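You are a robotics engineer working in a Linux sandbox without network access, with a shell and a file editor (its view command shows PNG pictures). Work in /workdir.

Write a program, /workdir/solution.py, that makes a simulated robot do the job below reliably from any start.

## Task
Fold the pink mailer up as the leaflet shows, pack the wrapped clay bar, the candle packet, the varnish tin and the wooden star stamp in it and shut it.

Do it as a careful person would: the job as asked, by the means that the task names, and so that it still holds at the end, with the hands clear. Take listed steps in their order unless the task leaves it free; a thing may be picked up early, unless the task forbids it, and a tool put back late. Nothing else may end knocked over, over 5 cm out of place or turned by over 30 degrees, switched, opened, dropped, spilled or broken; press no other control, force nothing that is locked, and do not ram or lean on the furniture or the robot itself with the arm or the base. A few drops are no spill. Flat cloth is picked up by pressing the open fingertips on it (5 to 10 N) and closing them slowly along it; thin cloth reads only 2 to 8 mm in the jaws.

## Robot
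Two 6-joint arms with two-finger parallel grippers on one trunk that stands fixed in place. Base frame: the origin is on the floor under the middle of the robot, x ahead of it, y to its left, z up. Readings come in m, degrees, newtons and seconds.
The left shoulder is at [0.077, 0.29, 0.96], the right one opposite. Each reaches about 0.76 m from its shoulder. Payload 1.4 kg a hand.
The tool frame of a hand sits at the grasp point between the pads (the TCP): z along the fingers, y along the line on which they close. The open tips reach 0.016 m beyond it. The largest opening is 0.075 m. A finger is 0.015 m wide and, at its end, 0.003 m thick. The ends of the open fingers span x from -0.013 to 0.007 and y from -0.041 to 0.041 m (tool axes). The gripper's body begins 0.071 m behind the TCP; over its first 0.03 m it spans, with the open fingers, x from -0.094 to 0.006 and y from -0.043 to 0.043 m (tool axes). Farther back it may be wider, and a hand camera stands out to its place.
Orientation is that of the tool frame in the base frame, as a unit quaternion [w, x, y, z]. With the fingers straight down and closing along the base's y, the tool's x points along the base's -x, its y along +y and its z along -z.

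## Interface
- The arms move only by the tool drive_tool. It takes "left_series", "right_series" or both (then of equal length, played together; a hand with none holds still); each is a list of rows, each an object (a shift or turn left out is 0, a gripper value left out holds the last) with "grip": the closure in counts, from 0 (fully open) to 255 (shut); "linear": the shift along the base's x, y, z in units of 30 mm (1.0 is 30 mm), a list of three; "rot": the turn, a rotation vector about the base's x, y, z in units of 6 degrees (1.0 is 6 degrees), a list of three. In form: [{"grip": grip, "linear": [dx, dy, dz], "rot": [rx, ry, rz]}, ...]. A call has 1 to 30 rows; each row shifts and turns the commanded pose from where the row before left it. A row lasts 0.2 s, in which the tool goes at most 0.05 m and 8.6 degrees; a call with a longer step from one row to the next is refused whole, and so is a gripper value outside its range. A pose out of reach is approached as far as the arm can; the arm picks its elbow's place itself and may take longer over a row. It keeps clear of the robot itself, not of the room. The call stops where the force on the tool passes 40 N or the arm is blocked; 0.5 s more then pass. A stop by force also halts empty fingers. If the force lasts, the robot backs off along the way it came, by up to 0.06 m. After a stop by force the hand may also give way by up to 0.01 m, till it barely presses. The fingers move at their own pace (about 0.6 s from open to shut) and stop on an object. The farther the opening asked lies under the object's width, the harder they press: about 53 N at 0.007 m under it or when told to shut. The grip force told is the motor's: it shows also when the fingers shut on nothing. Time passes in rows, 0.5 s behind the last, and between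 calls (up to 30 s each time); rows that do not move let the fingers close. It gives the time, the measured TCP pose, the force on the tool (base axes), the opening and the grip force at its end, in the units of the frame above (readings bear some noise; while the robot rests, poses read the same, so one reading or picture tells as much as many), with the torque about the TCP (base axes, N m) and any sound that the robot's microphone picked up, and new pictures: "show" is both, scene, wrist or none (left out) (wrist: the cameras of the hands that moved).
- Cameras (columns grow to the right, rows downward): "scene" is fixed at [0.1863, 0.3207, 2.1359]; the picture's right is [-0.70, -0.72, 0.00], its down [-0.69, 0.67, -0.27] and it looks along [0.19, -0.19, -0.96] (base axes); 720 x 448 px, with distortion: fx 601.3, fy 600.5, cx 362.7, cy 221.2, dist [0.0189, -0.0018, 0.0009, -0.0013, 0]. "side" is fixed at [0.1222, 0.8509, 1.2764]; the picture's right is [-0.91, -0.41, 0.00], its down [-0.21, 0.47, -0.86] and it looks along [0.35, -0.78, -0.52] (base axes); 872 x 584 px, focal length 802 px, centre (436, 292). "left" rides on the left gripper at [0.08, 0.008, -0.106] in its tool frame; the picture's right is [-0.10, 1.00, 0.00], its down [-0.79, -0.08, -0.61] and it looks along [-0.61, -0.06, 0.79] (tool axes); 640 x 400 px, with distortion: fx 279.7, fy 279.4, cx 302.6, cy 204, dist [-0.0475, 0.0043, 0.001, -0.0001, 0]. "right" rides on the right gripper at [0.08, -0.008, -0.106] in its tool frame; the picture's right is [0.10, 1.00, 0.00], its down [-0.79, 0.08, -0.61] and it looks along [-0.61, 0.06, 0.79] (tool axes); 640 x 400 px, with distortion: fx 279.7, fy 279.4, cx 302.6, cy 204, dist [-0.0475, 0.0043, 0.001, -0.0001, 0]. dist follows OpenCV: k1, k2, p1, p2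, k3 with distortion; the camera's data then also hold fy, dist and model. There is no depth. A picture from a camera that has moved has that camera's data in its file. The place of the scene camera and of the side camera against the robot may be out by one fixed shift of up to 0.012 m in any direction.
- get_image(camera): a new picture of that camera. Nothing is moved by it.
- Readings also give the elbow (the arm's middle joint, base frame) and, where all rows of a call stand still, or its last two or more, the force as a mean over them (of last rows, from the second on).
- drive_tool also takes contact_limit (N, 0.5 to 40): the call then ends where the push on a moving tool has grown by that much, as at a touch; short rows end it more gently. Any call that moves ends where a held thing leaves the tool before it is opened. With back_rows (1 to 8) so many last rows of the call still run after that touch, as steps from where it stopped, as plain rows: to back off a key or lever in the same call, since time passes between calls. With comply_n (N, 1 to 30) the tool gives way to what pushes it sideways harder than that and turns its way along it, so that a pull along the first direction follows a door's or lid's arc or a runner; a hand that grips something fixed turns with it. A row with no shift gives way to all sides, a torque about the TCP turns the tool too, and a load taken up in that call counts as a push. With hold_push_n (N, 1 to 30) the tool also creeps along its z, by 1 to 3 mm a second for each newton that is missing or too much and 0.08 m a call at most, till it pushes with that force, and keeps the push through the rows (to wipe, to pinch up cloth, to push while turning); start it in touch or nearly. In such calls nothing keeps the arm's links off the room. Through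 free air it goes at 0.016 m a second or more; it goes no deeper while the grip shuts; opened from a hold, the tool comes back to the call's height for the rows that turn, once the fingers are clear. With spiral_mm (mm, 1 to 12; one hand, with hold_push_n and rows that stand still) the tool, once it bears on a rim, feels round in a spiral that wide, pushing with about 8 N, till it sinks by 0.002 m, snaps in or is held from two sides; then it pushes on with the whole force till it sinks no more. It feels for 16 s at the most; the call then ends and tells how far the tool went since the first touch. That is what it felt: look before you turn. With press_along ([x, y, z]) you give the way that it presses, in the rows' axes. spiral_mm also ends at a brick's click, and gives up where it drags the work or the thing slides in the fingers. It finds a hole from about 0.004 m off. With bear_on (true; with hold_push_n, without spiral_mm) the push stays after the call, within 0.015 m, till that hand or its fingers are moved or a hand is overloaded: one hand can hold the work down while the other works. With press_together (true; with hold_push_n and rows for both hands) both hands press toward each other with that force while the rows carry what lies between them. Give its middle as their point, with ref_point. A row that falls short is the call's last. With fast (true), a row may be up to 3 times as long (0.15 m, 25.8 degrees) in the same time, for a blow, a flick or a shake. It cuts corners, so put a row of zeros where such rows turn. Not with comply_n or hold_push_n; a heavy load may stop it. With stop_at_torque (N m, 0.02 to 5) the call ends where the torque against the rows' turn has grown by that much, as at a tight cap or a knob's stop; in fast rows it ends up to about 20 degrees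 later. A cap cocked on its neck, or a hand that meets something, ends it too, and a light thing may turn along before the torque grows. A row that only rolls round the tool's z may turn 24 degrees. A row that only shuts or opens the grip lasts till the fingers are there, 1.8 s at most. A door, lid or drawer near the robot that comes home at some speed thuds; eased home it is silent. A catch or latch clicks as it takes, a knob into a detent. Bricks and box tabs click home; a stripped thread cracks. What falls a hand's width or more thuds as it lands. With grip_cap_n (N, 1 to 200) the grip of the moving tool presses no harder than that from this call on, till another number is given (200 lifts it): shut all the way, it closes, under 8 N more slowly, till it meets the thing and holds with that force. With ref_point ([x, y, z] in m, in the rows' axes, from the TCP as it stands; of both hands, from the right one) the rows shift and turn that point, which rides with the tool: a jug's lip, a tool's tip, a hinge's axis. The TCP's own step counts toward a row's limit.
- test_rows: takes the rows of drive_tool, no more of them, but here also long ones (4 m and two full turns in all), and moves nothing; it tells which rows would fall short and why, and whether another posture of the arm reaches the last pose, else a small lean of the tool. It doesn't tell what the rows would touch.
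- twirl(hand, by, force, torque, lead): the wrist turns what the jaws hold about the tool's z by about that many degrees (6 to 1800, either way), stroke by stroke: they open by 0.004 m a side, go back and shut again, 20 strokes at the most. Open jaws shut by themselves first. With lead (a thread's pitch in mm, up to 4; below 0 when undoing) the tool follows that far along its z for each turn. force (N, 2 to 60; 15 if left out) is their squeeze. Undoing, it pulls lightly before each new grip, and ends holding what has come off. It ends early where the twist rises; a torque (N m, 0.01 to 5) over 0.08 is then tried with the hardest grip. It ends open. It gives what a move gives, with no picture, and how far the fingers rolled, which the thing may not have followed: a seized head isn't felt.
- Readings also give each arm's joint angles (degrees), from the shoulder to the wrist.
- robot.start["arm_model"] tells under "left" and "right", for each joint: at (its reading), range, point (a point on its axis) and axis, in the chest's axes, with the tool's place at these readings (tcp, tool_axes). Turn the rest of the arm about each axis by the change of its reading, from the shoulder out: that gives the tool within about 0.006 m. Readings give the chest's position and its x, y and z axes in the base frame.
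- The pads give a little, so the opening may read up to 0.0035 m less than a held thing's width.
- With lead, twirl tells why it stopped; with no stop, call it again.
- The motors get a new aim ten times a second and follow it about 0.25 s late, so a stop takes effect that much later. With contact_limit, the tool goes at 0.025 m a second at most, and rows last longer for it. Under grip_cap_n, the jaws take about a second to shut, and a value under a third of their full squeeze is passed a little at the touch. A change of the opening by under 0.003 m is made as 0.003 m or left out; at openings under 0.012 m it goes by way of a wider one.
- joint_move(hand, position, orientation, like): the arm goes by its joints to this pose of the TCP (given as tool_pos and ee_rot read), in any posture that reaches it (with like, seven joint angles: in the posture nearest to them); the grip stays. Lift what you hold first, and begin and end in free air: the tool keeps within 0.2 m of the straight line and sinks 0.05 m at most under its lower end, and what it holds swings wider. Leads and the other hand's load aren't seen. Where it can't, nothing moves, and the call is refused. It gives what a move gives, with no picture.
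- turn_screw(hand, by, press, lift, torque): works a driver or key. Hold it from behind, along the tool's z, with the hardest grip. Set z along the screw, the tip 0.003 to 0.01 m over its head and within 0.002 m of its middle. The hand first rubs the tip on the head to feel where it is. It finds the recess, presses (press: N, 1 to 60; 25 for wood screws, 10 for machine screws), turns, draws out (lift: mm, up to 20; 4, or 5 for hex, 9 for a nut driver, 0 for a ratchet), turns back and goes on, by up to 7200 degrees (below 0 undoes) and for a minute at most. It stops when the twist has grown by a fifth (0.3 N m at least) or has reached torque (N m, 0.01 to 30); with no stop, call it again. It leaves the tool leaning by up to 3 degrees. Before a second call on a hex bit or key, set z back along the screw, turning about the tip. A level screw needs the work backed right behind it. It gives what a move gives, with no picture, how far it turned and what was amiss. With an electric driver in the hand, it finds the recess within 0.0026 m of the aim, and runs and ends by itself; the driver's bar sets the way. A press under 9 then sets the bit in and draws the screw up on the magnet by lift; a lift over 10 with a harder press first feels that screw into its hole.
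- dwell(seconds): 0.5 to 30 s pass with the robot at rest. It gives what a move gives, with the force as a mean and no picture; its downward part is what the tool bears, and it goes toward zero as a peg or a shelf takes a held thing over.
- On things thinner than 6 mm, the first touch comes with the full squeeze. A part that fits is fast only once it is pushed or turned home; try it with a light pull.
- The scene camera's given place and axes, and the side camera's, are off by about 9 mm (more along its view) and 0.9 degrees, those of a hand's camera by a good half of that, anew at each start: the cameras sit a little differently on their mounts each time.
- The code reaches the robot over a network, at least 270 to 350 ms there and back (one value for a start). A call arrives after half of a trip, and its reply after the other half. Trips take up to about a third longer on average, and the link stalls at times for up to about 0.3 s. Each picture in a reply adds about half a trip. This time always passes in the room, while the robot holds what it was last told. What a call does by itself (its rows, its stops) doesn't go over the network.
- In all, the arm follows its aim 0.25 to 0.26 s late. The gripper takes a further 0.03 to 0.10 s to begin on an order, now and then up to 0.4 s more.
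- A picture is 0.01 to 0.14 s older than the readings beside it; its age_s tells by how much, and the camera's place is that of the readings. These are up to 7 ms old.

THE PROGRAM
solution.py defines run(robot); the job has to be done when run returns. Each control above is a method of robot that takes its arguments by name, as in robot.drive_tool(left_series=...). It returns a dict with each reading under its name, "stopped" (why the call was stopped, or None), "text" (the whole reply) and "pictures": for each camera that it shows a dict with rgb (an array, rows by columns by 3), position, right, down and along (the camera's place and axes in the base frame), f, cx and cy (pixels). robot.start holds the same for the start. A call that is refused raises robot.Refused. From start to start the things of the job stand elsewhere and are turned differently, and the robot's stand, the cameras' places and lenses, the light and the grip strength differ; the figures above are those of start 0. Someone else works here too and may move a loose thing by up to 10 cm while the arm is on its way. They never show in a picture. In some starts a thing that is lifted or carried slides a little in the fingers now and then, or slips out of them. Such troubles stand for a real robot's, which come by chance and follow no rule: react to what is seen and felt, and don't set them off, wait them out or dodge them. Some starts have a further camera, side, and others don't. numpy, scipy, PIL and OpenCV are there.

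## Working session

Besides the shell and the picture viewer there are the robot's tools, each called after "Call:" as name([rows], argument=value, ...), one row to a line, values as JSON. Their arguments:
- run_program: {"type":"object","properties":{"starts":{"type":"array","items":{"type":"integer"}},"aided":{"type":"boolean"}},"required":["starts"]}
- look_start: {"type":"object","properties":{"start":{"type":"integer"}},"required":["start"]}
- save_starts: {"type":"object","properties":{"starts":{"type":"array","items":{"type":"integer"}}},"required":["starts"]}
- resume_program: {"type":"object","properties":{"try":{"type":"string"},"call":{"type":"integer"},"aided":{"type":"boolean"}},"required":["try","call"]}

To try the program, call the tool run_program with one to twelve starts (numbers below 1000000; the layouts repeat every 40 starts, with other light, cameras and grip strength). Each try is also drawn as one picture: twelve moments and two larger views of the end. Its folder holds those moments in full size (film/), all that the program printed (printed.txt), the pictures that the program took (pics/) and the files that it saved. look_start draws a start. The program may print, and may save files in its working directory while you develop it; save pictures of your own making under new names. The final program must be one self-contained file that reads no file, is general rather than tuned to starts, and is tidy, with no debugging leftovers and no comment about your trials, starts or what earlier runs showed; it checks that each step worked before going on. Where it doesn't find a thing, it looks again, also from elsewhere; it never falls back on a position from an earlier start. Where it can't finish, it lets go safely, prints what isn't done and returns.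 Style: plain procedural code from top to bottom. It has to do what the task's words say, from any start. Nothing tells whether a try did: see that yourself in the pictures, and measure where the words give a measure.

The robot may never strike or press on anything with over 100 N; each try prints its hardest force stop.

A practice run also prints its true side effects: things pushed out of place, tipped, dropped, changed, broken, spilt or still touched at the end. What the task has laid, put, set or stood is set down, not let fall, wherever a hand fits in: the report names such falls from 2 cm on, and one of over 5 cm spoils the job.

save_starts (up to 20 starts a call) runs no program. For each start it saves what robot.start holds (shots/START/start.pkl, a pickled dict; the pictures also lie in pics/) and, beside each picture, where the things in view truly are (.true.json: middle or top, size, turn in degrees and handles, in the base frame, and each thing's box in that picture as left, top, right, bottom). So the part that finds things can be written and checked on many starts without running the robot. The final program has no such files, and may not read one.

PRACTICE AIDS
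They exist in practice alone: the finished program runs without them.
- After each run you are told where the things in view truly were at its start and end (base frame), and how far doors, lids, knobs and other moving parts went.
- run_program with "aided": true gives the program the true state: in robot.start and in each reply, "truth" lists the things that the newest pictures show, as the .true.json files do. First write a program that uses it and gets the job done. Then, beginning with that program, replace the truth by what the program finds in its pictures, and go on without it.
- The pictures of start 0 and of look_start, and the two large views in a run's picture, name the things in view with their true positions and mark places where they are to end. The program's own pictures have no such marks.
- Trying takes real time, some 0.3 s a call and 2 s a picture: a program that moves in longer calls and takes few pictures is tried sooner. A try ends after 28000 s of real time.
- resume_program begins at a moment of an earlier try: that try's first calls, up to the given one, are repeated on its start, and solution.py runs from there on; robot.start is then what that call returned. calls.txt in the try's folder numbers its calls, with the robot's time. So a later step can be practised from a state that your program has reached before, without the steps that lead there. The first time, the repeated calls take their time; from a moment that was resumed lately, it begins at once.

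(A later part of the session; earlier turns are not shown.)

```bash
cd /workdir; cat src/c_survey.py; cat dev/hooks.py dev/e3.py dev/build.py dev/o.sh
```

```text
# ---------------------------------------------------------------- calibration

FINGER_CORNERS = np.array([[6.3, -39.0, 15.8], [6.3, 39.0, 15.8]])
FLAT_RIM = rims(panel_poses((0, 0, 0), {}), [0, 0, 1e5])[0] - TABLE * UP


def find_fingertip(grey, guess):
    """The peak of the dark finger near a pixel."""
    left, top = int(guess[0]) - 40, int(guess[1]) - 45
    patch = cv2.resize(grey[top:top + 95, left:left + 80], None, fx=4, fy=4)
    dark, light = np.percentile(patch, 6), np.percentile(patch, 65)
    count, labels, stats, _ = cv2.connectedComponentsWithStats((patch < (dark + light) / 2).astype(np.uint8))
    if count < 2 or light < 1.5 * dark:
        return None
    finger = 1 + np.argmax(stats[1:, cv2.CC_STAT_AREA])
    peak = stats[finger, cv2.CC_STAT_TOP]
    columns = np.nonzero(labels[peak + 4:peak + 12] == finger)[1]
    if peak < 2 or not 3 < len(columns) / 32 < 12:
        return None
    return np.array([left + (columns.mean() + 0.5) / 4 - 0.5, top + (peak + 1) / 4 - 0.5])


def mounted(arm, cal):
    return arm["mount"][0] + cal[15:18], turn(cal[12:15]) @ arm["mount"][1]


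def find_fingertips(hand, views):
    """The open fingertips' pixels; the brightest of several pictures has a clean background."""
    grey = np.max([view["grey"] for view in views], 0)
    tips = [find_fingertip(grey, guess) for guess in project(views[0], FINGER_CORNERS, S[hand]["mount"])]
    return None if tips[0] is None or tips[1] is None else np.array(tips)


def without_picture(view):
    return {key: view[key] for key in ("name", "q", "lens", "focus", "centre")}


def off_by(view, met, box, cal=None):
    """By how many pixels the flat blank's edges miss those that a hand's camera met."""
    return misses(view, placed(box, FLAT_RIM), met, camera_pose(S[view["name"]], view["q"], cal))


def calibrate(sightings, box):
    """Fit both arms' errors and the flat blank's pose to the edges that the hands' cameras met.

    Sightings from before the blank was last moved count with the pose that it had then."""
    def errors(x):
        parts, cals = [], dict(zip(HANDS, (x[:18], x[18:36])))
        for view, met, then in S["sightings"] + sightings:
            parts.append(off_by(view, met, x[36:] if then is None else then, cals[view["name"]]) * np.sqrt(12 / len(met[0])))
        for hand, (view, pixels) in S["fingertips"].items():
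            parts.append((project(view, FINGER_CORNERS, mounted(S[hand], cals[hand])) - pixels).ravel() / 0.4)
        return np.concatenate(parts + [x[:18] / CAL_SPREAD, x[18:36] / CAL_SPREAD])
    x = fit(errors, np.r_[S["left"]["cal"], S["right"]["cal"], box], 2, 2.0, 36 + 4 * len(S["fingertips"]))[0]
    S["left"]["cal"], S["right"]["cal"] = x[:18], x[18:36]
    return x[36:]


# ---------------------------------------------------------------- the table and what is on it

GRID = 5.0


def chart(views, test):
    """The share of the pictures in which each place on the table passes a test."""
    votes = sum(from_above(view, np.dstack([test(view), np.ones_like(view["hidden"])]) * (view["hidden"] == 0)[..., None], GRID, 0)[0]
                for view in views)
    return votes[..., 0] / np.maximum(votes[..., 1], 0.5), votes[..., 1] > 0.5


def cells(points):
    """Column and row in a chart."""
    return np.round((np.asarray(points)[..., 1::-1] + [800, 50]) / GRID).astype(np.int32)


def places(mask):
    return np.argwhere(mask) * GRID - [50, 800]


def footprint(box, margin, folds=None):
    mask = draw(panel_poses(box, folds or {}), (int(1050 / GRID), int(1600 / GRID)), cells)
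    return cv2.distanceTransform(1 - mask, cv2.DIST_L2, 5) * GRID <= margin


def find_table(views, box):
    """Note the table's near edge, and how much bare table there is about each place."""
    share, seen = chart(views, is_table)
    blank = footprint(box, 12)
    middle = slice(*cells([[0, box[1] - 450], [0, box[1] + 450]])[:, 0].clip(0))
    counted = (seen & ~blank)[:, middle]
    rows = (share[:, middle] * counted).sum(1) / np.maximum(counted.sum(1), 20)
    near = max(range(*cells([[130, 0], [placed(box, [0, 55, 0])[0] - 40, 0]])[:, 1]), key=lambda i: rows[i:i + 10].mean() ** 3 - rows[i - 4:i].mean() ** 3)
    S["edge"] = near * GRID - 50
    bare = cv2.medianBlur(((share > 0.45) | blank).astype(np.uint8), 5)
    for item in S["items"].values():
        cv2.circle(bare, cells(item).tolist(), int(60 / GRID), 1, -1)
    bare[:near] = 0
    S["bare"] = cv2.distanceTransform(bare, cv2.DIST_L2, 5) * GRID


def find_leaflet(view, box):
    """Note where the leaflet stands, by the lowest of its pink drawings; False where they are not seen."""
    pink = (chart([view], is_pink)[0] > 0.6) & ~footprint(box, 12)
    points = places(cv2.morphologyEx(pink.astype(np.uint8), cv2.MORPH_OPEN, np.ones((3, 3))))
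    points = points[(points[:, 0] > box[0] + 100) & (np.abs(points[:, 1] - box[1]) < 500)]
    if len(points) < 150:
        return False
    cream = np.log(view["grey"]) - 2 * view["tint"][..., 1]
    lines, feet = np.mgrid[-4:5:8, -180:181:10, 0:1].reshape(3, 2, -1).transpose(1, 2, 0), []
    for angle in range(-20, 21):
        depth, across = (points @ about_z(angle)[:2, :2]).T
        across = across[depth < depth.min() + 70]
        feet += [(*about_z(angle)[:2, :2] @ [depth.min() - gap, (across.min() + across.max()) / 2], angle) for gap in range(6, 36, 4)]
    S["leaflet"] = np.array(max(feet, key=lambda foot: np.diff(sample(cream, project(view, placed(foot, lines))), axis=0).clip(-0.3, 0.3).sum()))
    S["fixtures"] = placed(S["leaflet"], [(0.45 * way, y, 0.89 * way) for way in range(0, 321, 20) for y in range(-220, 221, 20)])
    return True


COMPASS = np.array([about_z(angle)[:2, 0] for angle in range(0, 360, 15)])


def on_level(view, pixel, height):
    """The point at a height over the table that a pixel shows."""
    ideal = cv2.undistortPoints(np.array([[(pixel - view["centre"]) / view["focus"]]], float), np.eye(3), view["lens"])[0, 0]
    place, sight = view["pose"][0], view["pose"][1] @ np.r_[ideal, 1]
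    return place + sight * (TABLE + height - place[2]) / min(sight[2], -1e-3)


def hulls_of(mask):
    joined = cv2.morphologyEx(mask.astype(np.uint8), cv2.MORPH_CLOSE, np.ones((5, 5)))
    hulls = [cv2.convexHull(contour)[:, 0] for contour in cv2.findContours(joined, cv2.RETR_EXTERNAL, cv2.CHAIN_APPROX_SIMPLE)[0]]
    return [hull for hull in hulls if cv2.contourArea(hull) > 50]


def find_item(view, name, near, within, floor=0.0):
    """The pose of a thing that the picture shows whole, no further than that from a place; or None."""
    tint, labelled = np.array(ITEMS[name][4]), ITEMS[name][5]
    strength = view["tint"] @ tint * (view["grey"] > 22)
    strength *= strength > 0.85 * np.linalg.norm(view["tint"], axis=2)
    patches = [(hull, coloured) for coloured in (strength > 0.12, strength > 0.24) for hull in hulls_of(coloured)]
    shape, best = np.vstack([flat(item_outline(name)) + (floor + z) * UP for z in ITEMS[name][2:4]]), (np.inf, None)
    for hull, coloured in patches:
        middle = on_level(view, (hull.min(0) + hull.max(0)) / 2, floor + 12)
        if np.linalg.norm(middle[:2] - near[:2]) > within or middle[0] < 120:
            continue
        expected = cv2.contourArea(cv2.convexHull(project(view, placed([*middle[:2], 0], shape)).astype(np.float32)))
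        filled = coloured[cv2.fillConvexPoly(np.zeros_like(view["hidden"]), hull, 1) > 0].mean()
        if not 0.5 < cv2.contourArea(hull) / expected < 1.8 or (filled > 0.9 if labelled else filled < 0.7):
            continue
        spans = (hull @ COMPASS.T).max(0) + 0.3
        pixel = np.linalg.norm(middle - view["pose"][0]) / view["focus"][0]

        def errors(x):
            return np.r_[(project(view, placed(x, shape)) @ COMPASS.T).max(0) + x[3] - spans, 2 * x[3], 0.003 * x[2]]
        start = min(([*middle[:2], angle, 0] for angle in range(-90, 90, 15)), key=lambda x: np.square(errors(x)).sum())
        x = fit(errors, start, 4, 1.0, 2)[0]
        misfit = np.sqrt(np.mean(errors(x) ** 2)) / (0.7 + 1.0 / pixel)
        if misfit < 1:
            best = min(best, (misfit + np.linalg.norm(x[:2] - near[:2]) / 500, x[:3]), key=lambda found: found[0])
    return best[1]


# ---------------------------------------------------------------- looking about

# For the left hand: heading off the arm's own, pitch, roll, and the camera's distance from what it looks at.
SURVEY = [(95, -22, -12, 300), (55, 8, 10, 240), (15, 28, -20, 210), (-10, 15, 22, 200),
          (-30, 40, 0, 200), (-65, 20, 20, 210), (-100, -15, 12, 260)]
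OVERVIEWS = [(-15, 5, 0, 330), (-40, 0, 0, 360), (15, -5, 0, 360)]
LOW_VIEWS = [(-65, 22, 0, 320), (-50, 18, 0, 320), (-35, 15, 0, 320)]


def stand_aside(*hands):
    for hand in hands:
        travel(hand, to(np.array([260.0, 470.0 * SIDE[hand], 980.0]), attitude(-10 * SIDE[hand], 15)))


def viewpoint(hand, target, heading, pitch, roll, distance):
    """A waypoint from which the hand's camera sees the target, or None."""
    arm, around = S[hand], surroundings(hand)
    axes = attitude(bearing(target - arm["point"][0]) + heading * SIDE[hand], pitch, roll * SIDE[hand])
    tip = target - distance * axes @ arm["mount"][1][:, 2] - axes @ (arm["mount"][0] - TIP)
    tip[2] = max(tip[2], TABLE + 55)
    tip[0] += max(0, 260 - (tip + axes @ (arm["mount"][0] - TIP))[0])
    for inward in (0, 40, 80):
        way = to(tip + inward * unit(np.r_[arm["point"][0][:2] - tip[:2], 0]), axes, OPEN, free=True)
        if is_free(hand, way, around, 20):
            return way
    return None


def glance(hand, way):
    """Move a hand and take its camera's picture there."""
    drive(hand, way, rest=1)
    for _ in range(4):
        before = read_joints(hand)
        drive(hand, to(), show="wrist")
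        if np.abs(read_joints(hand) - before).max() < 0.12:
            break
    learn_friction(hand)
    return view_of(hand, S["reply"]["pictures"][hand]) if hand in S["reply"]["pictures"] else look(hand)


def overviews(hand, target, stances=OVERVIEWS):
    """Pictures of a place from a hand's camera, one after the other, each from elsewhere."""
    for stance in stances:
        way = viewpoint(hand, target, *stance)
        if way is not None:
            yield glance(hand, way)


def blank_in(view):
    """The flat blank's pose by one picture alone, or None."""
    seen = fit_mailer([view], search_mailer(view, {}, np.array([400.0, 0.0, 0.0]), range(-180, 180, 5)), {}, (30, 20, 12, 8, 5))
    return seen and seen[0]


def find_blank():
    """A first rough idea of where the blank lies and the leaflet stands."""
    for view in chained([look("scene")], *(overviews(hand, np.array([450.0, 0.0, TABLE])) for hand in HANDS)):
        S["box"] = blank_in(view)
        if S["box"] is not None:
            return find_leaflet(view, S["box"])
    raise Setback("the mailer is not in sight")


def survey():
    """Look at the flat blank from many sides, to learn its pose and the errors of the arms and cameras."""
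    sightings, views, scenes, box = [], [], [], S["box"]
    before = blank_in(look("scene"))
    calibrate([], box)
    for hand in HANDS:
        own = []
        for stance in SURVEY:
            way = viewpoint(hand, placed(box, [0, 40, 0]), *stance)
            if way is None:
                continue
            own.append(glance(hand, way))
            known = sum(view["name"] == hand for view, _, _ in S["sightings"] + sightings)
            spread = np.array([2, 2, 2, 6, 6, 6]) if known > 1 else np.array([5, 5, 5, 20, 20, 20])
            seen = fit_camera(own[-1], box, (30, 20, 12, 6, 3, 3), spread)
            if seen is None and not known:
                guess = search_mailer(own[-1], {}, box, range(-15, 20, 5))
                seen = fit_camera(own[-1], guess, (30, 20, 12, 6, 3, 3), spread)
                box = guess if seen else box
            if seen:
                sightings.append((own[-1], seen[1], None))
                box = calibrate(sightings, box)
        pixels = find_fingertips(hand, own) if own else None
        if pixels is not None:
            S["fingertips"][hand] = (without_picture(own[0]), pixels)
        scenes.append(look("scene"))
        stand_aside(hand)
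        views += own
    sightings = [(view, met, None) for view, met, _ in sightings if np.mean(off_by(view, met, box) ** 2) < 2.5 ** 2]
    for hand in HANDS:
        insist(sum(view["name"] == hand for view, _, _ in S["sightings"] + sightings) > 3, "the " + hand + " camera does not find the blank")
    box = calibrate(sightings, box)
    scene = look("scene")
    after = blank_in(scene)
    insist(before is None or after is None or np.linalg.norm(after[:2] - before[:2]) < 4, "the blank has been moved")
    S["box"] = box
    S["sightings"] += [(without_picture(view), met, box) for view, met, _ in sightings]
    for view in views:
        view["pose"] = camera_pose(S[view["name"]], view["q"])
    if after is not None:
        scene["pose"] = (scene["pose"][0] + np.r_[box[:2] - after[:2], 0], scene["pose"][1])
    seen = fit_camera(scene, box, (20, 12, 6, 3, 3), np.array([1.0, 1.0, 1.0, 15, 15, 15]))
    insist(seen, "the scene camera does not find the blank")
    S["scene"] = seen[0]
    note('survey', sightings)
    return [dict(view, pose=S["scene"]) for view in [scene] + scenes] + views


def recognise(views, doubtful, turns):
    """The mailer's pose and folds by these pictures, the scene camera's first; or None."""
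    box, folds = search_mailer(views[0], S["folds"], S["box"], turns), S["folds"]
    if disagreement(views, S["box"], folds) < disagreement(views, box, folds) + 1000:
        box = S["box"]
    for _ in range(2 if "back" in doubtful else 1):
        box = (fit_mailer(views, box, folds, (20, 12), doubtful) or [box])[0]
        folds = try_creases(views, box, folds, doubtful)
    return fit_mailer(views, box, folds, doubtful=doubtful)


def inspect(hand, *doubtful, stances=OVERVIEWS):
    """Find the mailer's pose anew with a free hand's camera and the scene camera, and the angles of the doubtful creases."""
    turns = range(-30, 35, 5)
    for view in overviews(hand, placed(S["box"], [0, 30, 40]), stances):
        views = [look("scene"), view]
        seen = recognise(views, doubtful, turns)
        seen = note('inspect', views, doubtful, seen)
        if seen:
            S["box"] = seen[0]
            S["folds"].update({name: seen[1][name] for name in doubtful})
            return views
        turns = range(-180, 180, 6)
    raise Setback("the mailer is not as it was left")


def check_unmoved():
    views, folds = [look("scene")], S["folds"]
    best = search_mailer(views[0], folds, S["box"], range(-30, 35, 10))
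    note('unmoved', disagreement(views, S["box"], folds) - disagreement(views, best, folds), best)
    insist(np.linalg.norm(best[:2] - S["box"][:2]) < 25 and abs(wrap(best[2] - S["box"][2])) < 15
           or disagreement(views, S["box"], folds) < disagreement(views, best, folds) + 3000, "the mailer has been moved")


# ======================= DEV
import sys, os, pickle, time, glob, traceback
np.set_printoptions(precision=1, suppress=True, linewidth=220)
SHORT={'left wall top':'LT','left inner wall':'LI','left outer wall':'LO','left front ear':'LFE','left back ear':'LBE','front wall':'F','back wall':'B','left lid wing':'LW','right front ear':'RFE','lid':'LID','tuck flap':'TK','right lid wing':'RW','right back ear':'RBE','right outer wall':'RO','right wall top':'RT','right inner wall':'RI'}
FOLD={'front wall':'front','back wall':'back','lid':'lid','tuck flap':'tuck'}
for s_ in HANDS: FOLD.update({f'{s_} front ear':f'{s_} front ear',f'{s_} back ear':f'{s_} back ear',f'{s_} outer wall':f'{s_} wall',f'{s_} wall top':f'{s_} top',f'{s_} inner wall':f'{s_} inner',f'{s_} lid wing':f'{s_} wing'})
ABBR={v: SHORT[k] for k, v in FOLD.items()}
TRUE_NAME={'clay bar':'wrapped clay bar','candle packet':'candle packet','varnish tin':'varnish tin','star stamp':'wooden star stamp'}
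D = dict(n=0, T={}, seen=[], step=0, k=0)
OPT = dict(lean=False, stop=99, pics=True, tries=None, cams='scene', only='')
_call = call
def call(name, **arguments):
    try: reply = _call(name, **arguments)
    except Setback: print('   ! refused', name); raise
    D['n'] += 1
    if reply.get('pictures') and reply.get('truth'):
        D['seen'] = [t['name'] for t in reply['truth']]
        for t in reply['truth']: D['T'][t['name']] = dict(t, n=D['n'])
    ex = [l for l in reply['text'].split('\n') if l and not l.startswith(('left_','right_','clock','chest','left joints','right joints', 'stops so far'))]
    if name != 'get_image' and ex: print('   !', D['n'], name, ' '.join(ex)[:260])
    return reply
def slim(view):
    return {k: view[k] for k in ('name', 'lens', 'focus', 'centre', 'pose', 'q') if k in view}
def packed_view(view):
    return dict(slim(view), png=cv2.imencode('.png', view['rgb'].astype(np.uint8)[:, :, ::-1], [cv2.IMWRITE_PNG_COMPRESSION, 1])[1], hid=cv2.imencode('.png', view['hidden'])[1])
def state():
    keep = {k: v for k, v in S.items() if k not in ('robot', 'reply')}
    keep['sightings'] = [(slim(v), m, b) for v, m, b in S['sightings']]
    keep['fingertips'] = {h: (slim(v), p) for h, (v, p) in S['fingertips'].items()}
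    return keep
def checkpoint(name):
    call('dwell', seconds=0.5)
    pickle.dump((state(), D), open(f'ck_{name}_{S["reply"]["clock"]:.1f}.pkl', 'wb'))
    print(f'== {name} call {D["n"]} clock {S["reply"]["clock"]:.0f} cpu {time.process_time():.0f}')
def restore(robot):
    start = os.getcwd().split('_')[-1]
    f = sorted(glob.glob(f'/workdir/runs/*_{start}/ck_*_{robot.start["clock"]:.1f}.pkl'))[-1]
    keep, d = pickle.load(open(f, 'rb'))
    S.clear(); S.update(keep); D.update(d); S.update(robot=robot, reply=robot.start)
    print('restored', f)
def gauged(t):
    p = np.array([t['centre'][0]*1000, t['centre'][1]*1000, t['yaw']])
    if 'gauge' not in D: return p
    b0, t0 = D['gauge']; da = wrap(b0[2] - t0[2])
    return np.r_[b0[:2] + about_z(da)[:2, :2] @ (p[:2] - t0[:2]), wrap(p[2] + da)]
def tbox():
    return gauged(D['T']['pink mailer'])
def tfolds(age=1):
    return {v: D['T']['pink mailer '+k]['now'] for k, v in FOLD.items() if D['T'].get('pink mailer '+k, {}).get('n', -9) >= D['n'] - age}
def angles():
    if 'pink mailer' not in D['T']: return ''
    m = D['T']['pink mailer']; e = change_to(S['box'], tbox()); e[:2] = e[:2] @ about_z(S['box'][2])[:2, :2]
    return f"dM{e.round().astype(int)} t{m['tilt']:.0f} " + ' '.join(f"{ABBR[n]}={v:.0f}" for n, v in tfolds(len(OPT['cams'].split()) - 1).items() if abs(v) > 2.5 and (not OPT['only'] or ABBR[n] in OPT['only'].split()))
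def local(p, box=None):
    box = S['box'] if box is None else box
    return (np.asarray(p) - [box[0], box[1], TABLE]) @ about_z(box[2])
def felt(h):
    arm = S[h]; q = read_joints(h); place, axes, points, lines = chain(arm, q)
    J = np.cross(lines, place + axes @ TIP - points) / 1000
    tau = np.radians(arm['aim'] - q - arm['bias']) * STIFFNESS
    w = 1 / (np.radians(arm['dead']) * STIFFNESS)
    return np.linalg.lstsq(J * w[:, None], tau * w, rcond=None)[0]
def rep(tag, *hands, pic=None):
    pic = pic if OPT['pics'] and D['T'] else None
    if pic:
        for c in OPT['cams'].split(): call('get_image', camera=c)
    o = f"[{D['n']}] {tag}"
    for h in hands:
        t, a = tip_now(h); m, b = tip_meant(h); Q = about_z(S['box'][2])
        o += f" |{h[0]} {local(t).round().astype(int)} e{((t-m)@Q).round().astype(int)} F{(felt(h)@Q).round().astype(int)} w{S['reply'][h+'_width']*1000:.1f}"
    print(o, '|', angles() if pic else '')
def dump(kind, **what):
    D['k'] += 1
    pickle.dump(what, open(f'v_{D["k"]:03d}_{kind}.pkl', 'wb'))
    return D['k']
_find_item = find_item
def find_item(view, name, near, within, floor=0.0):
    D_last['item'] = (view, name, np.array(near), within, floor)
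    return _find_item(view, name, near, within, floor)
D_last = {}
def note(kind, *a):
    aided = 'pink mailer' in D['T']
    if kind == 'survey':
        if aided:
            D.pop('gauge', None); t = tbox(); D['gauge'] = (S['box'].copy(), t)
        rim = rims(panel_poses((0, 0, 0), {}), [0, 0, 1e5])[0] - TABLE * UP
        res = [f"{v['name'][0]}{len(m[0])}:{np.sqrt(np.mean(misses(v, placed(b, rim), m, camera_pose(S[v['name']], v['q'])) ** 2)):.1f}" for v, m, b in S['sightings']]
        print('survey', S['box'], 'true', t if aided else '', ' '.join(res), 'tips', list(S['fingertips']))
    if kind == 'inspect':
        views, doubtful, seen = a
        truth = (tbox(), tfolds()) if aided else None
        k = dump('inspect', views=[packed_view(v) for v in views], box=S['box'], folds=S['folds'], doubtful=doubtful, seen=seen, truth=truth, items=S['items'], step=D['step'])
        o, bad = f"[{D['n']}] inspect v{k} ", seen is None
        if seen is None: o += 'NONE '
        elif aided:
            e = change_to(seen[0], truth[0]); off = {ABBR[n]: round(v - truth[1].get(n, v)) for n, v in seen[1].items()}
            o += f"err{e} " + ' '.join(f'{n}{v:+d}' for n, v in off.items() if abs(v) > 5)
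            bad = np.abs(e / [4, 4, 2.5]).max() > 1 or max(map(abs, off.values()), default=0) > 20
        else: o += f'{seen[0]} ' + ' '.join(f'{ABBR[n]}={v:.0f}' for n, v in seen[1].items())
        if aided: o += f' || {truth[0]} ' + ' '.join(f'{ABBR[n]}={v:.0f}' for n, v in truth[1].items() if abs(v) > 2.5)
        if aided and bad and OPT['lean']:
            seen = truth[0], {n: truth[1].get(n, fold(n)) for n in [*S['folds'], *doubtful]}; o += ' SUBST'
        print(o)
        return seen
    if kind == 'item':
        name, hand, item = a
        truth = gauged(D['T'][TRUE_NAME[name]]) if TRUE_NAME[name] in D['T'] else None
        k = dump('item', view=packed_view(D_last['item'][0]), args=D_last['item'][1:], item=item, truth=truth)
        o = f"[{D['n']}] item v{k} {name} {hand} {item}"
        if item is not None and truth is not None:
            sym = {'varnish tin': 1e-6, 'star stamp': 90}.get(name, 180)
            o += f' err{np.r_[item[:2] - truth[:2], (item[2] - truth[2] + sym / 2) % sym - sym / 2]}'
        elif truth is not None:
            o += f' true{truth}'
            if OPT['lean']: item = truth; o += ' SUBST'
        print(o)
        return item
    if kind == 'unmoved': print(f"[{D['n']}] unmoved {a[0]:.0f} {change_to(a[1])}")
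    if kind == 'packed':
        name = a[0]; t = D['T'].get(TRUE_NAME[name])
        print(f"[{D['n']}] packed {name} {in_mailer(S['items'][name])} {wrap(S['items'][name][2] - S['box'][2]):.0f}", f"true {local(np.r_[gauged(t)[:2], t['centre'][2] * 1000], tbox())} {wrap(gauged(t)[2] - tbox()[2]):.0f}" if t else '')
    if kind == 'setback':
        print('   at', '>'.join(f'{f.name}:{f.lineno}' for f in traceback.extract_tb(a[0].__traceback__)[1:] if f.name not in ('insist', 'drive', 'send', 'move')))
        rep('setback', *HANDS, pic='scene') if S['box'] is not None else None
        D['setbacks'] = D.get('setbacks', 0) + 1
        if OPT['tries'] is not None and D['setbacks'] > OPT['tries']: raise SystemExit
_persist = persist
def persist(creases, step, *arguments):
    D_last['i'] = i = D_last.get('i', -1) + 1
    if i < D['step']: return
    if i >= OPT['stop']: checkpoint(f'{i:02d}'); raise SystemExit
    if i > D['step'] or not i:
        D['step'] = i
        if i: checkpoint(f'{i:02d}')
    print('##', i, step.__name__, *arguments)
    _persist(creases, step, *arguments)
    if step.__name__ == 'get_ready': print('edge', S['edge'], 'leaflet', S['leaflet'], 'B', S['sideways'], 'A', S['station'], {n[:3]: v.round() for n, v in S['items'].items()})
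_run, _set_up = run, set_up_arms
def run(robot):
    global set_up_arms
    sys.stdout = open('out.txt', 'w', buffering=1)
    for t in robot.start.get('truth') or []: D['T'][t['name']] = t
    if robot.start['clock'] > 0.3: set_up_arms = restore
    try: _run(robot)
    except SystemExit: print('stopped early'); return
    except Exception: print(traceback.format_exc()); return
    rep('END', pic='scene'); print('clock', S['reply']['clock'], 'cpu', time.process_time())
OPT.update(lean=False, tries=4, cams='scene', only='')
import sys,glob
src=''.join(open(f).read() for f in sorted(glob.glob('/workdir/src/*.py')))
open('/workdir/dev/sol.py','w').write(src)
if len(sys.argv)>1:
    src+=open('/workdir/dev/hooks.py').read()+open(sys.argv[1]).read()
open('/workdir/solution.py','w').write(src)
#!/bin/bash
# o.sh RUN START|x [from-step] [to-step]
[ $2 = x ] && L=$(ls -d /workdir/runs/$1_start*) || L=/workdir/runs/$1_start$2
for d in $L; do echo "=== ${d##*/}"; awk -v a=${3:-0} -v b=${4:-99} '/^## /{s=$2} (s>=a && s<=b) || /^(Trace|  File|[A-Za-z]*Error)/' $d/out.txt | grep -v "^== " | grep -E "${G:-.}" | grep -vE "${X:-^$}" | head -${N:-400} | sed -E 's/ +/ /g; s/\[ /[/g; s/; the commanded pose.*//; s/\(the readings.*//; s/\. /  /g; s/\.\]/]/g; s/ +/ /g; s/ t0 / /' | cut -c1-${W:-200}; done
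```

```bash
cd /workdir; cat src/a_shape.py
```

```text
# ---------------------------------------------------------------- the mailer's shape

def both_halves(half):
    return np.vstack([half, np.array(half)[::-1] * [-1, 1]])


# Each panel as it lies flat: the panel that it hangs on, how far out their crease is and which way, its outline.
PANELS = {
    "floor": (None, 0.0, (0, 0), both_halves([(93.3, -56.5), (93.3, 56.5)])),
    "front": ("floor", 56.5, (0, -1), both_halves([(7, -107.5), (10.5, -115.2), (91, -115.2), (91, -56.5)])),
    "back": ("floor", 56.5, (0, 1), both_halves([(91, 56.5), (91, 115.5)])),
    "lid": ("back", 115.5, (0, 1), both_halves([(82, 115.5), (82, 225)])),
    "tuck": ("lid", 225.0, (0, 1), both_halves([(78.5, 225), (78.5, 254), (76.5, 262.5), (72, 269.8), (65, 275.2), (56, 277.4)]))}
EAR = np.array([(90, 58.7), (139.5, 58.7), (143.3, 63), (143.3, 97.5), (117.8, 111.4), (90, 113.3)])
SIDE_PANELS = {
    "front ear": ("front", 90.0, (EAR * [1, -1])[::-1]),
    "back ear": ("back", 90.0, EAR),
    "wall": ("floor", 93.3, [(93.3, -57.9), (152.3, -57.9), (152.3, 57.9), (93.3, 57.9)]),
    "top": ("{} wall", 152.3, [(152.3, -54.3), (159.1, -54.3), (159.1, 54.3), (152.3, 54.3)]),
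    "inner": ("{} top", 159.1, [(159.1, -54), (217, -50.8), (217, -41), (219.7, -38.5), (219.7, -20.5), (217, -18),
                                (217, 18), (219.7, 20.5), (219.7, 38.5), (217, 41), (217, 50.8), (159.1, 54)]),
    "wing": ("lid", 82.0, [(82, 117), (86, 117), (98.7, 122.6), (109.5, 131.2), (117.5, 140.2), (124.3, 149.3),
                           (133, 164), (133, 200.7), (82, 218)])}
PANELS.update({f"{side} {name}": (parent.format(side), crease, (-SIDE[side], 0),
                                  (np.array(outline) * [-SIDE[side], 1])[::-SIDE[side]])
               for side in HANDS for name, (parent, crease, outline) in SIDE_PANELS.items()})


def placed(box, points):
    """From the mailer's frame to the robot's; box is its x, y and turn."""
    return np.asarray(points, float) @ about_z(box[2]).T + [box[0], box[1], TABLE]


def panel_poses(box, folds):
    """For each panel, the turn and shift that take its flat outline to where it is."""
    poses = {None: (about_z(box[2]), placed(box, [0, 0, CARD / 2]))}
    for name, (parent, crease, outward, _) in PANELS.items():
        out = np.array([*outward, 0.0])
        fold = turn(folds.get(name, 0.0) * np.array([out[1], -out[0], 0.0]))
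        axes, shift = poses[parent]
        poses[name] = (axes @ fold, shift + axes @ (out - fold @ out) * crease)
    return poses


def flat(points):
    return np.c_[points, np.zeros(len(points))]


def speckle(outline, gap=14.0):
    """Points all over a panel."""
    xs, ys = (np.arange(low + gap / 2, high, gap) for low, high in zip(outline.min(0), outline.max(0)))
    inside = [(x, y) for x in xs for y in ys if cv2.pointPolygonTest(outline.astype(np.float32), (x, y), False) > 0]
    rim = [np.linspace(a, b, int(np.linalg.norm(b - a) / gap) + 2)[1:] for a, b in zip(outline, np.roll(outline, -1, 0))]
    return flat(np.vstack(rim + inside))


SPECKLES = {name: speckle(panel[3]) for name, panel in PANELS.items()}


def mailer_points(box, folds):
    poses = panel_poses(box, folds)
    return np.vstack([SPECKLES[name] @ poses[name][0].T + poses[name][1] for name in PANELS])


# ---------------------------------------------------------------- the things that go in it

# Length, width, the heights between which it is coloured, that colour, and whether it has a white label.
ITEMS = {"clay bar": (62, 40, 1, 18, (0.72, -0.7), True),
         "candle packet": (60, 30, 1, 18, (-0.68, -0.73), True),
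         "varnish tin": (39, 39, 12, 19, (-0.72, 0.7), False),
         "star stamp": (34, 34, 1, 18, (0.55, -0.83), False)}


def item_outline(name):
    half = np.array(ITEMS[name][:2]) / 2
    if name == "varnish tin":
        return half * [about_z(angle)[:2, 0] for angle in range(0, 360, 20)]
    return half * [(1, 1), (1, -1), (-1, -1), (-1, 1)]


SPECKLES.update({name: speckle(item_outline(name)) + 16 * UP for name in ITEMS})


# ---------------------------------------------------------------- getting about without touching anything

def beads(start, end, first, last, count):
    """A row of balls, each as place and radius."""
    start, end = np.r_[start, first], np.r_[end, last]
    return start + np.arange(count)[:, None] / (count - 1) * (end - start)


# In the tool's axes, from the fingertips: the gripper with its camera, and one finger at the middle.
GRIPPER = np.vstack([beads((-44, 0, -182), (-44, 0, -120), 32, 32, 3), beads((-5, 0, -150), (80, 0, -126), 9, 18, 4)]
                    + [beads((x, -30, -102), (x, 30, -102), 17, 17, 3) for x in (-80, -44, -8)])
FINGER = np.vstack([beads((0, 2, -5), (-4, 10, -72), 5, 12, 6), beads((-22, 4, -30), (-84, 9, -76), 6, 11, 5)])
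MARGINS = np.array([22.0, 25.0, 15.0, 12.0])      # to the things, the other arm, the table and the robot's body


def balls(arm, q, width):
    """The arm as balls: upper arm, forearm, wrist, gripper and fingers."""
    cal = arm["cal"]
    place, axes, p, lines = chain(arm, q + cal[:6] + sag(arm, q))
    bend = p[2] + 72 * turn(-42 * lines[2]) @ unit(p[3] - p[2])
    out = np.sign(lines[4] @ (p[4] - p[5])) * lines[4]
    hand = np.vstack([GRIPPER, FINGER + [0, width / 2, 0, 0], FINGER * [1, -1, 1, 1] - [0, width / 2, 0, 0]])
    hand[:, :3] = place + (hand[:, :3] + TIP) @ axes.T
    whole = np.vstack([beads(p[1], p[2], 42, 42, 6), beads(bend, p[3], 40, 34, 7), beads(p[3], p[4] - 40 * out, 34, 34, 3),
                       beads(p[4] + 10 * out, p[4] + 28 * out, 36, 36, 2), hand])
    whole[:, :3] = (whole[:, :3] - BASE_PIVOT) @ turn(cal[6:9]).T + BASE_PIVOT + cal[9:12]
    return whole


def surroundings(hand, apart_from=None):
    """What a hand has to keep clear of: points on the things, and the other arm as it is and as it is told to be."""
    points = [S["fixtures"]] + [placed(item, SPECKLES[name]) for name, item in S["items"].items() if name != apart_from]
    if S["box"] is not None:
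        points.append(mailer_points(S["box"], S["folds"]))
    arm = S[other(hand)]
    return cKDTree(np.vstack(points)), np.vstack([balls(arm, q, arm["width"]) for q in (arm["q"], arm["aim"])])


def clearances(arm, q, width, around):
    things, rival = around
    own = balls(arm, q, width)[4:]
    centre, radius = own[:, :3], own[:, 3]
    body = np.minimum(np.maximum(centre[:, 0] - 170, centre[:, 2] - 925), np.maximum(centre[:, 0] - 80, np.abs(centre[:, 1]) - 120))
    return np.array([(things.query(centre, distance_upper_bound=120)[0] - radius).min(),
                     (cdist(centre, rival[:, :3]) - radius[:, None] - rival[:, 3]).min(),
                     (centre[:, 2] - radius).min() - TABLE, (body - radius)[2:].min()])


def joint_steps(arm, stations, step, swing):
    """Joint angles from station to station, no further apart than that for the fingertips."""
    rows = []
    for a, b in zip(stations, stations[1:]):
        poses = [chain(arm, a + (b - a) * k)[:2] for k in (0, 0.5, 1)]
        count = 2 * max(max(np.linalg.norm(u[0] - v[0]) / step, np.linalg.norm(turn_of(u[1] @ v[1].T)) / swing)
                        for u, v in zip(poses, poses[1:]))
        rows += list(np.linspace(a, b, int(max(count, np.abs(b - a).max() / swing / 1.5)) + 2)[1:])
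    return rows


def find_route(hand, goal, width):
    """Stations between the arm's joint angles and the goal's that keep it clear, and by how much they fail to."""
    arm, around = S[hand], surroundings(hand)
    ends = [(q, chain(arm, q)[0], np.minimum(clearances(arm, q, width, around), MARGINS)) for q in (arm["q"], goal)]
    low, high = (arm["limits"] + [[4, -4], [4, -4], [16, -16], [4, -4], [4, -4], [4, -4]]).T

    def fault(vias):
        total = 0.0
        for q in joint_steps(arm, [arm["q"], *vias, goal], 30, 12)[:-1]:
            need = np.min([MARGINS] + [gaps - 4 + 0.2 * np.linalg.norm(chain(arm, q)[0] - place) for _, place, gaps in ends], 0)
            total += np.maximum(need - clearances(arm, q, width, around), 0).sum()
        return total

    def drawn_back(q, back, up):
        place, axes = chain(arm, q)[:2]
        return np.clip(solve(arm, place - back * axes[:, 2] + up * UP, axes, q)[0], low, high)
    best, chance = (fault([]), []), np.random.default_rng(0)
    shifts = [(60, 40), (0, 90), (110, 0), (60, 120)]
    for attempt in range(200):
        if best[0] < 3:
            break
        if attempt < len(shifts):
            vias = [drawn_back(q, *shifts[attempt]) for q in (arm["q"], goal)]
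            vias.insert(1, np.mean(vias, 0))
        else:
            vias = np.array(best[1] or np.linspace(arm["q"], goal, 5)[1:-1])
            nudge = chance.normal(size=6) * chance.choice([5, 12, 25])
            vias = list(np.clip(vias + np.outer(chance.random(3) < 0.6, nudge), low, high))
        best = min(best, (fault(vias), vias), key=lambda route: route[0])
    return best[1], best[0]


def travel(hand, way, show=None):
    """Take a hand to a waypoint through free air."""
    arm = S[hand]
    goal, room = joints_for(arm, way["tip"], way["axes"])
    width = arm["width"] if way["width"] is None else way["width"]
    vias, fault = find_route(hand, goal, max(width, arm["width"])) if room >= 0 else ([], np.inf)
    insist(fault <= 40, "there is no clear way for the " + hand + " arm")
    rows = joint_steps(arm, [arm["q"], *vias, goal], 45, 8) + [goal] * (2 if show else 1)
    send({hand: [aim_for(arm, q, np.zeros(6), width) for q in rows]}, show)


def is_free(hand, way, around, margin=8.0):
    """Whether the arm reaches a waypoint with room to spare, and without touching anything there."""
    q, room = joints_for(S[hand], way["tip"], way["axes"])
    return room > 5 and (clearances(S[hand], q, way["width"], around) > [margin, 15, -4, 6]).all()


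def back_off():
    """Set down what is carried, let go of the card, and take both hands out of it."""
    S["holder"] = None
    near = [hand for hand in HANDS if clearances(S[hand], S[hand]["q"], S[hand]["width"], surroundings(hand))[[0, 2]].min() < 40
            or S[hand]["width"] < 5 and opening(hand) > 0.9]
    for hand in near:
        with suppress(Setback):
            if S["load"] and opening(hand) > 20 and S[hand]["width"] == 0:
                drive(hand, to(np.r_[tip_meant(hand)[0][:2], TABLE + S["load"][1][2] + CARD]), step=6, rest=2)
            drive(hand, to(), rest=1)
            drive(hand, to(width=np.clip(opening(hand) + 12, 36, OPEN)), rest=2, grip_cap_n=200)
    for hand in near:
        for back, up in ((45, 0), (25, 25), (0, 30)):
            with suppress(Setback):
                tip, axes = tip_meant(hand)
                clear = -back * axes[:, 2] + up * UP
                drive(hand, [to(tip + 1.6 * clear), to(tip + 2 * clear + 30 * UP)], step=12)
                break
    S["load"] = None
```

```bash
cd /workdir; f=$(ls runs/088_*/solution.py | head -1); sed -n '/^def clamp_ears/,/^def astride_side/p;/^def squeeze_home/,/^def seat_side/p' $f; G="light|firm|slide|shut|click|seat|Setback" dev/o.sh 089 57 9 10; G="light|firm|slide|shut|click|seat|Setback" dev/o.sh 089 67 9 10
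```

```text
def clamp_ears(hand):
    """Take both ears of a side in one light pinch and draw them down to the floor.

    The back ear goes along, and with it the back wall comes upright; the pads slide on the front ear."""
    axes = leaning(along(-1, 0, 0), 0, 46)
    drive(hand, [to(at(-90, 16, 155), axes, 36, free=True), to(at(-90, 16, 40), step=20)], rest=1)
    for width, cap in ((1.5, 200), (0, 11), (1.2, 200)):
        drive(hand, to(at(-90, 16, 32), width=20), step=5, rest=2, grip_cap_n=200)
        drive(hand, to(at(-90, 16, 25.5) - astray(hand) * [0.5, 0.5, 1]), step=3, rest=2)
        drive(hand, to(width=width), rest=12 if cap < 200 else 4, grip_cap_n=cap)
        rep(f'light g{squeeze(hand)}', hand, pic='scene')
        insist(1.5 < opening(hand) < 7, "the jaws have missed the ears")
        if not 5 < squeeze(hand) < 18:
            continue
        for push in (5, 8, 12, 16, 20):
            drive(hand, to(at(-90, 7, 4), push=-push * UP, step=3), rest=1)
            if tip_now(hand)[0][2] < TABLE + 10.5 - 0.17 * push:
                drive(hand, to(width=0, push=-push * UP), rest=3, grip_cap_n=200)
                drive(hand, to(push=-14 * UP), rest=1)
                rep(f'firm {push} g{squeeze(hand)}', hand, pic='scene')
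                if squeeze(hand) > 22:
                    return
                break
    raise Setback("the ears do not come level")


def astride_side(outer, inner, push=(0, 0), **manner):
def squeeze_home(hand):
    """Squeeze the inner wall home, and draw its tabs down into their slots with a light grip; tells whether they clicked."""
    drive(hand, [astride_side((-2, z), (way, z), (0, -1.5)) for way, z in ((39, 25), (30, 21), (22, 21))], step=5, rest=2)
    rep('roll', hand, pic='scene')
    S["heard"] = []
    drive(hand, astride_side((3, 21), (3.01, 21)), rest=4)
    rep('shut', hand, pic='scene')
    insist(5 < opening(hand) < 12, "the inner wall does not come home")
    width = slacken(hand)
    for z, force in ((17, 6), (13, 10), (10, 14), (8, 18)):
        drive(hand, dict(astride_side((3, z), (3.01, z), (0, -force)), width=width), step=2, rest=2)
        rep('slide', hand, pic='scene')
        if S["heard"]:
            break
    drive(hand, dict(astride_side((3, 14), (3.01, 14)), width=width))
    drive(hand, astride_side((-10, 14), (17, 14)), rest=1, grip_cap_n=200)
    drive(hand, astride_side((-10, 95), (17, 95)))
    return bool(S["heard"])


def seat_side(hand, free):
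=== 089_start57
[339] light g13.2 |l [-89 16 24] e[2 1 -3] F[0 1 -2] w2.5 | 
[343] firm 5 g53.9 |l [-87 5 3] e[3 -2 -1] F[-1 0 -13] w2.2 | dM[-2 -1 1] F=89 LFE=90 LBE=90 LO=41 RFE=90 RBE=81 RO=39
[363] shut |r [89 2 22] e[-1 3 4] F[0 0 -3] w8.7 | dM[1 -1 0] LFE=90 LBE=90 LO=39 RFE=90 RBE=90 RO=90 RT=76 RI=104
[364] light g8.9 |r [89 3 22] e[-1 3 4] F[0 0 0] w9.2 | 
[366] slide g8.9 |r [89 1 20] e[-2 1 5] F[0 2 -12] w9.2 | dM[1 -1 0] LFE=90 LBE=90 LO=39 RFE=90 RBE=90 RO=90 RT=79 RI=101
 ! 367 drive_tool heard: click, click
[368] slide g10.5 |r [89 1 18] e[-2 1 5] F[0 1 -15] w9.5 | dM[1 -1 0] LFE=90 LBE=90 LO=39 RFE=90 RBE=90 RO=90 RT=80 RI=100
[373] seat |r [91 -5 58] e[2 -5 -3] F[0 0 -18] w0.0 | dM[1 -1 0] LFE=90 LBE=90 LO=39 RFE=90 RBE=90 RO=90 RT=90 RI=90
[407] shut |l [-87 4 21] e[3 4 3] F[1 1 -5] w8.7 | dM[-3 0 0] LFE=90 LBE=90 LO=90 LT=70 LI=110 RFE=90 RBE=90 RO=90 RT=90 RI=90
[408] light g33.8 |l [-87 5 22] e[4 5 4] F[1 1 -2] w8.7 | 
[409] light g33.6 |l [-87 5 22] e[4 5 4] F[1 0 -2] w8.7 | 
[410] light g33.8 |l [-87 4 22] e[4 5 4] F[1 0 -1] w8.7 | 
Setback: the left grip does not ease
 at lock_side:1962>squeeze_home:1912>grip_lightly:1858
[429] seat |l [-87 -4 56] e[2 -3 -4] F[0 0 -19] w0.0 | dM[-2 -1 0] F=89 B=87 LID=-29 LFE=90 LBE=90 LO=90 LT=70 LI=108 RT=89
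=== 089_start67
[306] light g26.3 |l [-90 14 24] e[1 -3 -3] F[0 3 -4] w2.2 | 
[307] light g26.7 |l [-90 14 24] e[0 -2 -3] F[0 3 -4] w2.2 | 
[308] light g26.3 |l [-90 14 24] e[1 -2 -3] F[0 3 -4] w2.2 | 
Setback: the left grip does not ease
 at lock_side:1955>clamp_ears:1869>grip_lightly:1858
[338] light g25.9 |l [-89 17 27] e[1 1 -1] F[0 1 -2] w2.2 | 
[339] light g26.5 |l [-90 16 26] e[1 0 -1] F[0 1 -1] w2.2 | 
[340] light g26.3 |l [-89 16 27] e[2 0 -1] F[0 1 -2] w2.2 | 
Setback: the left grip does not ease
 at lock_side:1955>clamp_ears:1869>grip_lightly:1858
[370] light g26.3 |l [-90 14 23] e[0 -3 -4] F[0 3 -3] w1.1 | 
[371] light g26.5 |l [-90 15 23] e[0 -3 -4] F[0 2 -3] w1.1 | 
[372] light g26.7 |l [-90 15 22] e[0 -3 -4] F[0 2 -3] w1.1 | 
Setback: the left grip does not ease
 at lock_side:1955>clamp_ears:1869>grip_lightly:1858
[407] light g25.6 |l [-90 15 24] e[1 -2 -3] F[0 2 -3] w1.1 | 
[408] light g26.2 |l [-90 15 24] e[1 -2 -3] F[0 2 -3] w1.1 | 
[409] light g26.5 |l [-90 15 24] e[1 -1 -3] F[0 2 -3] w1.1 | 
Setback: the left grip does not ease
 at lock_side:1955>clamp_ears:1869>grip_lightly:1858
Not done: roll and lock the right wall; roll and lock the left wall; pack the clay bar; pack the candle packet; pack the varnish tin; pack the star stamp; see that all four things are in; fold the lid
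```

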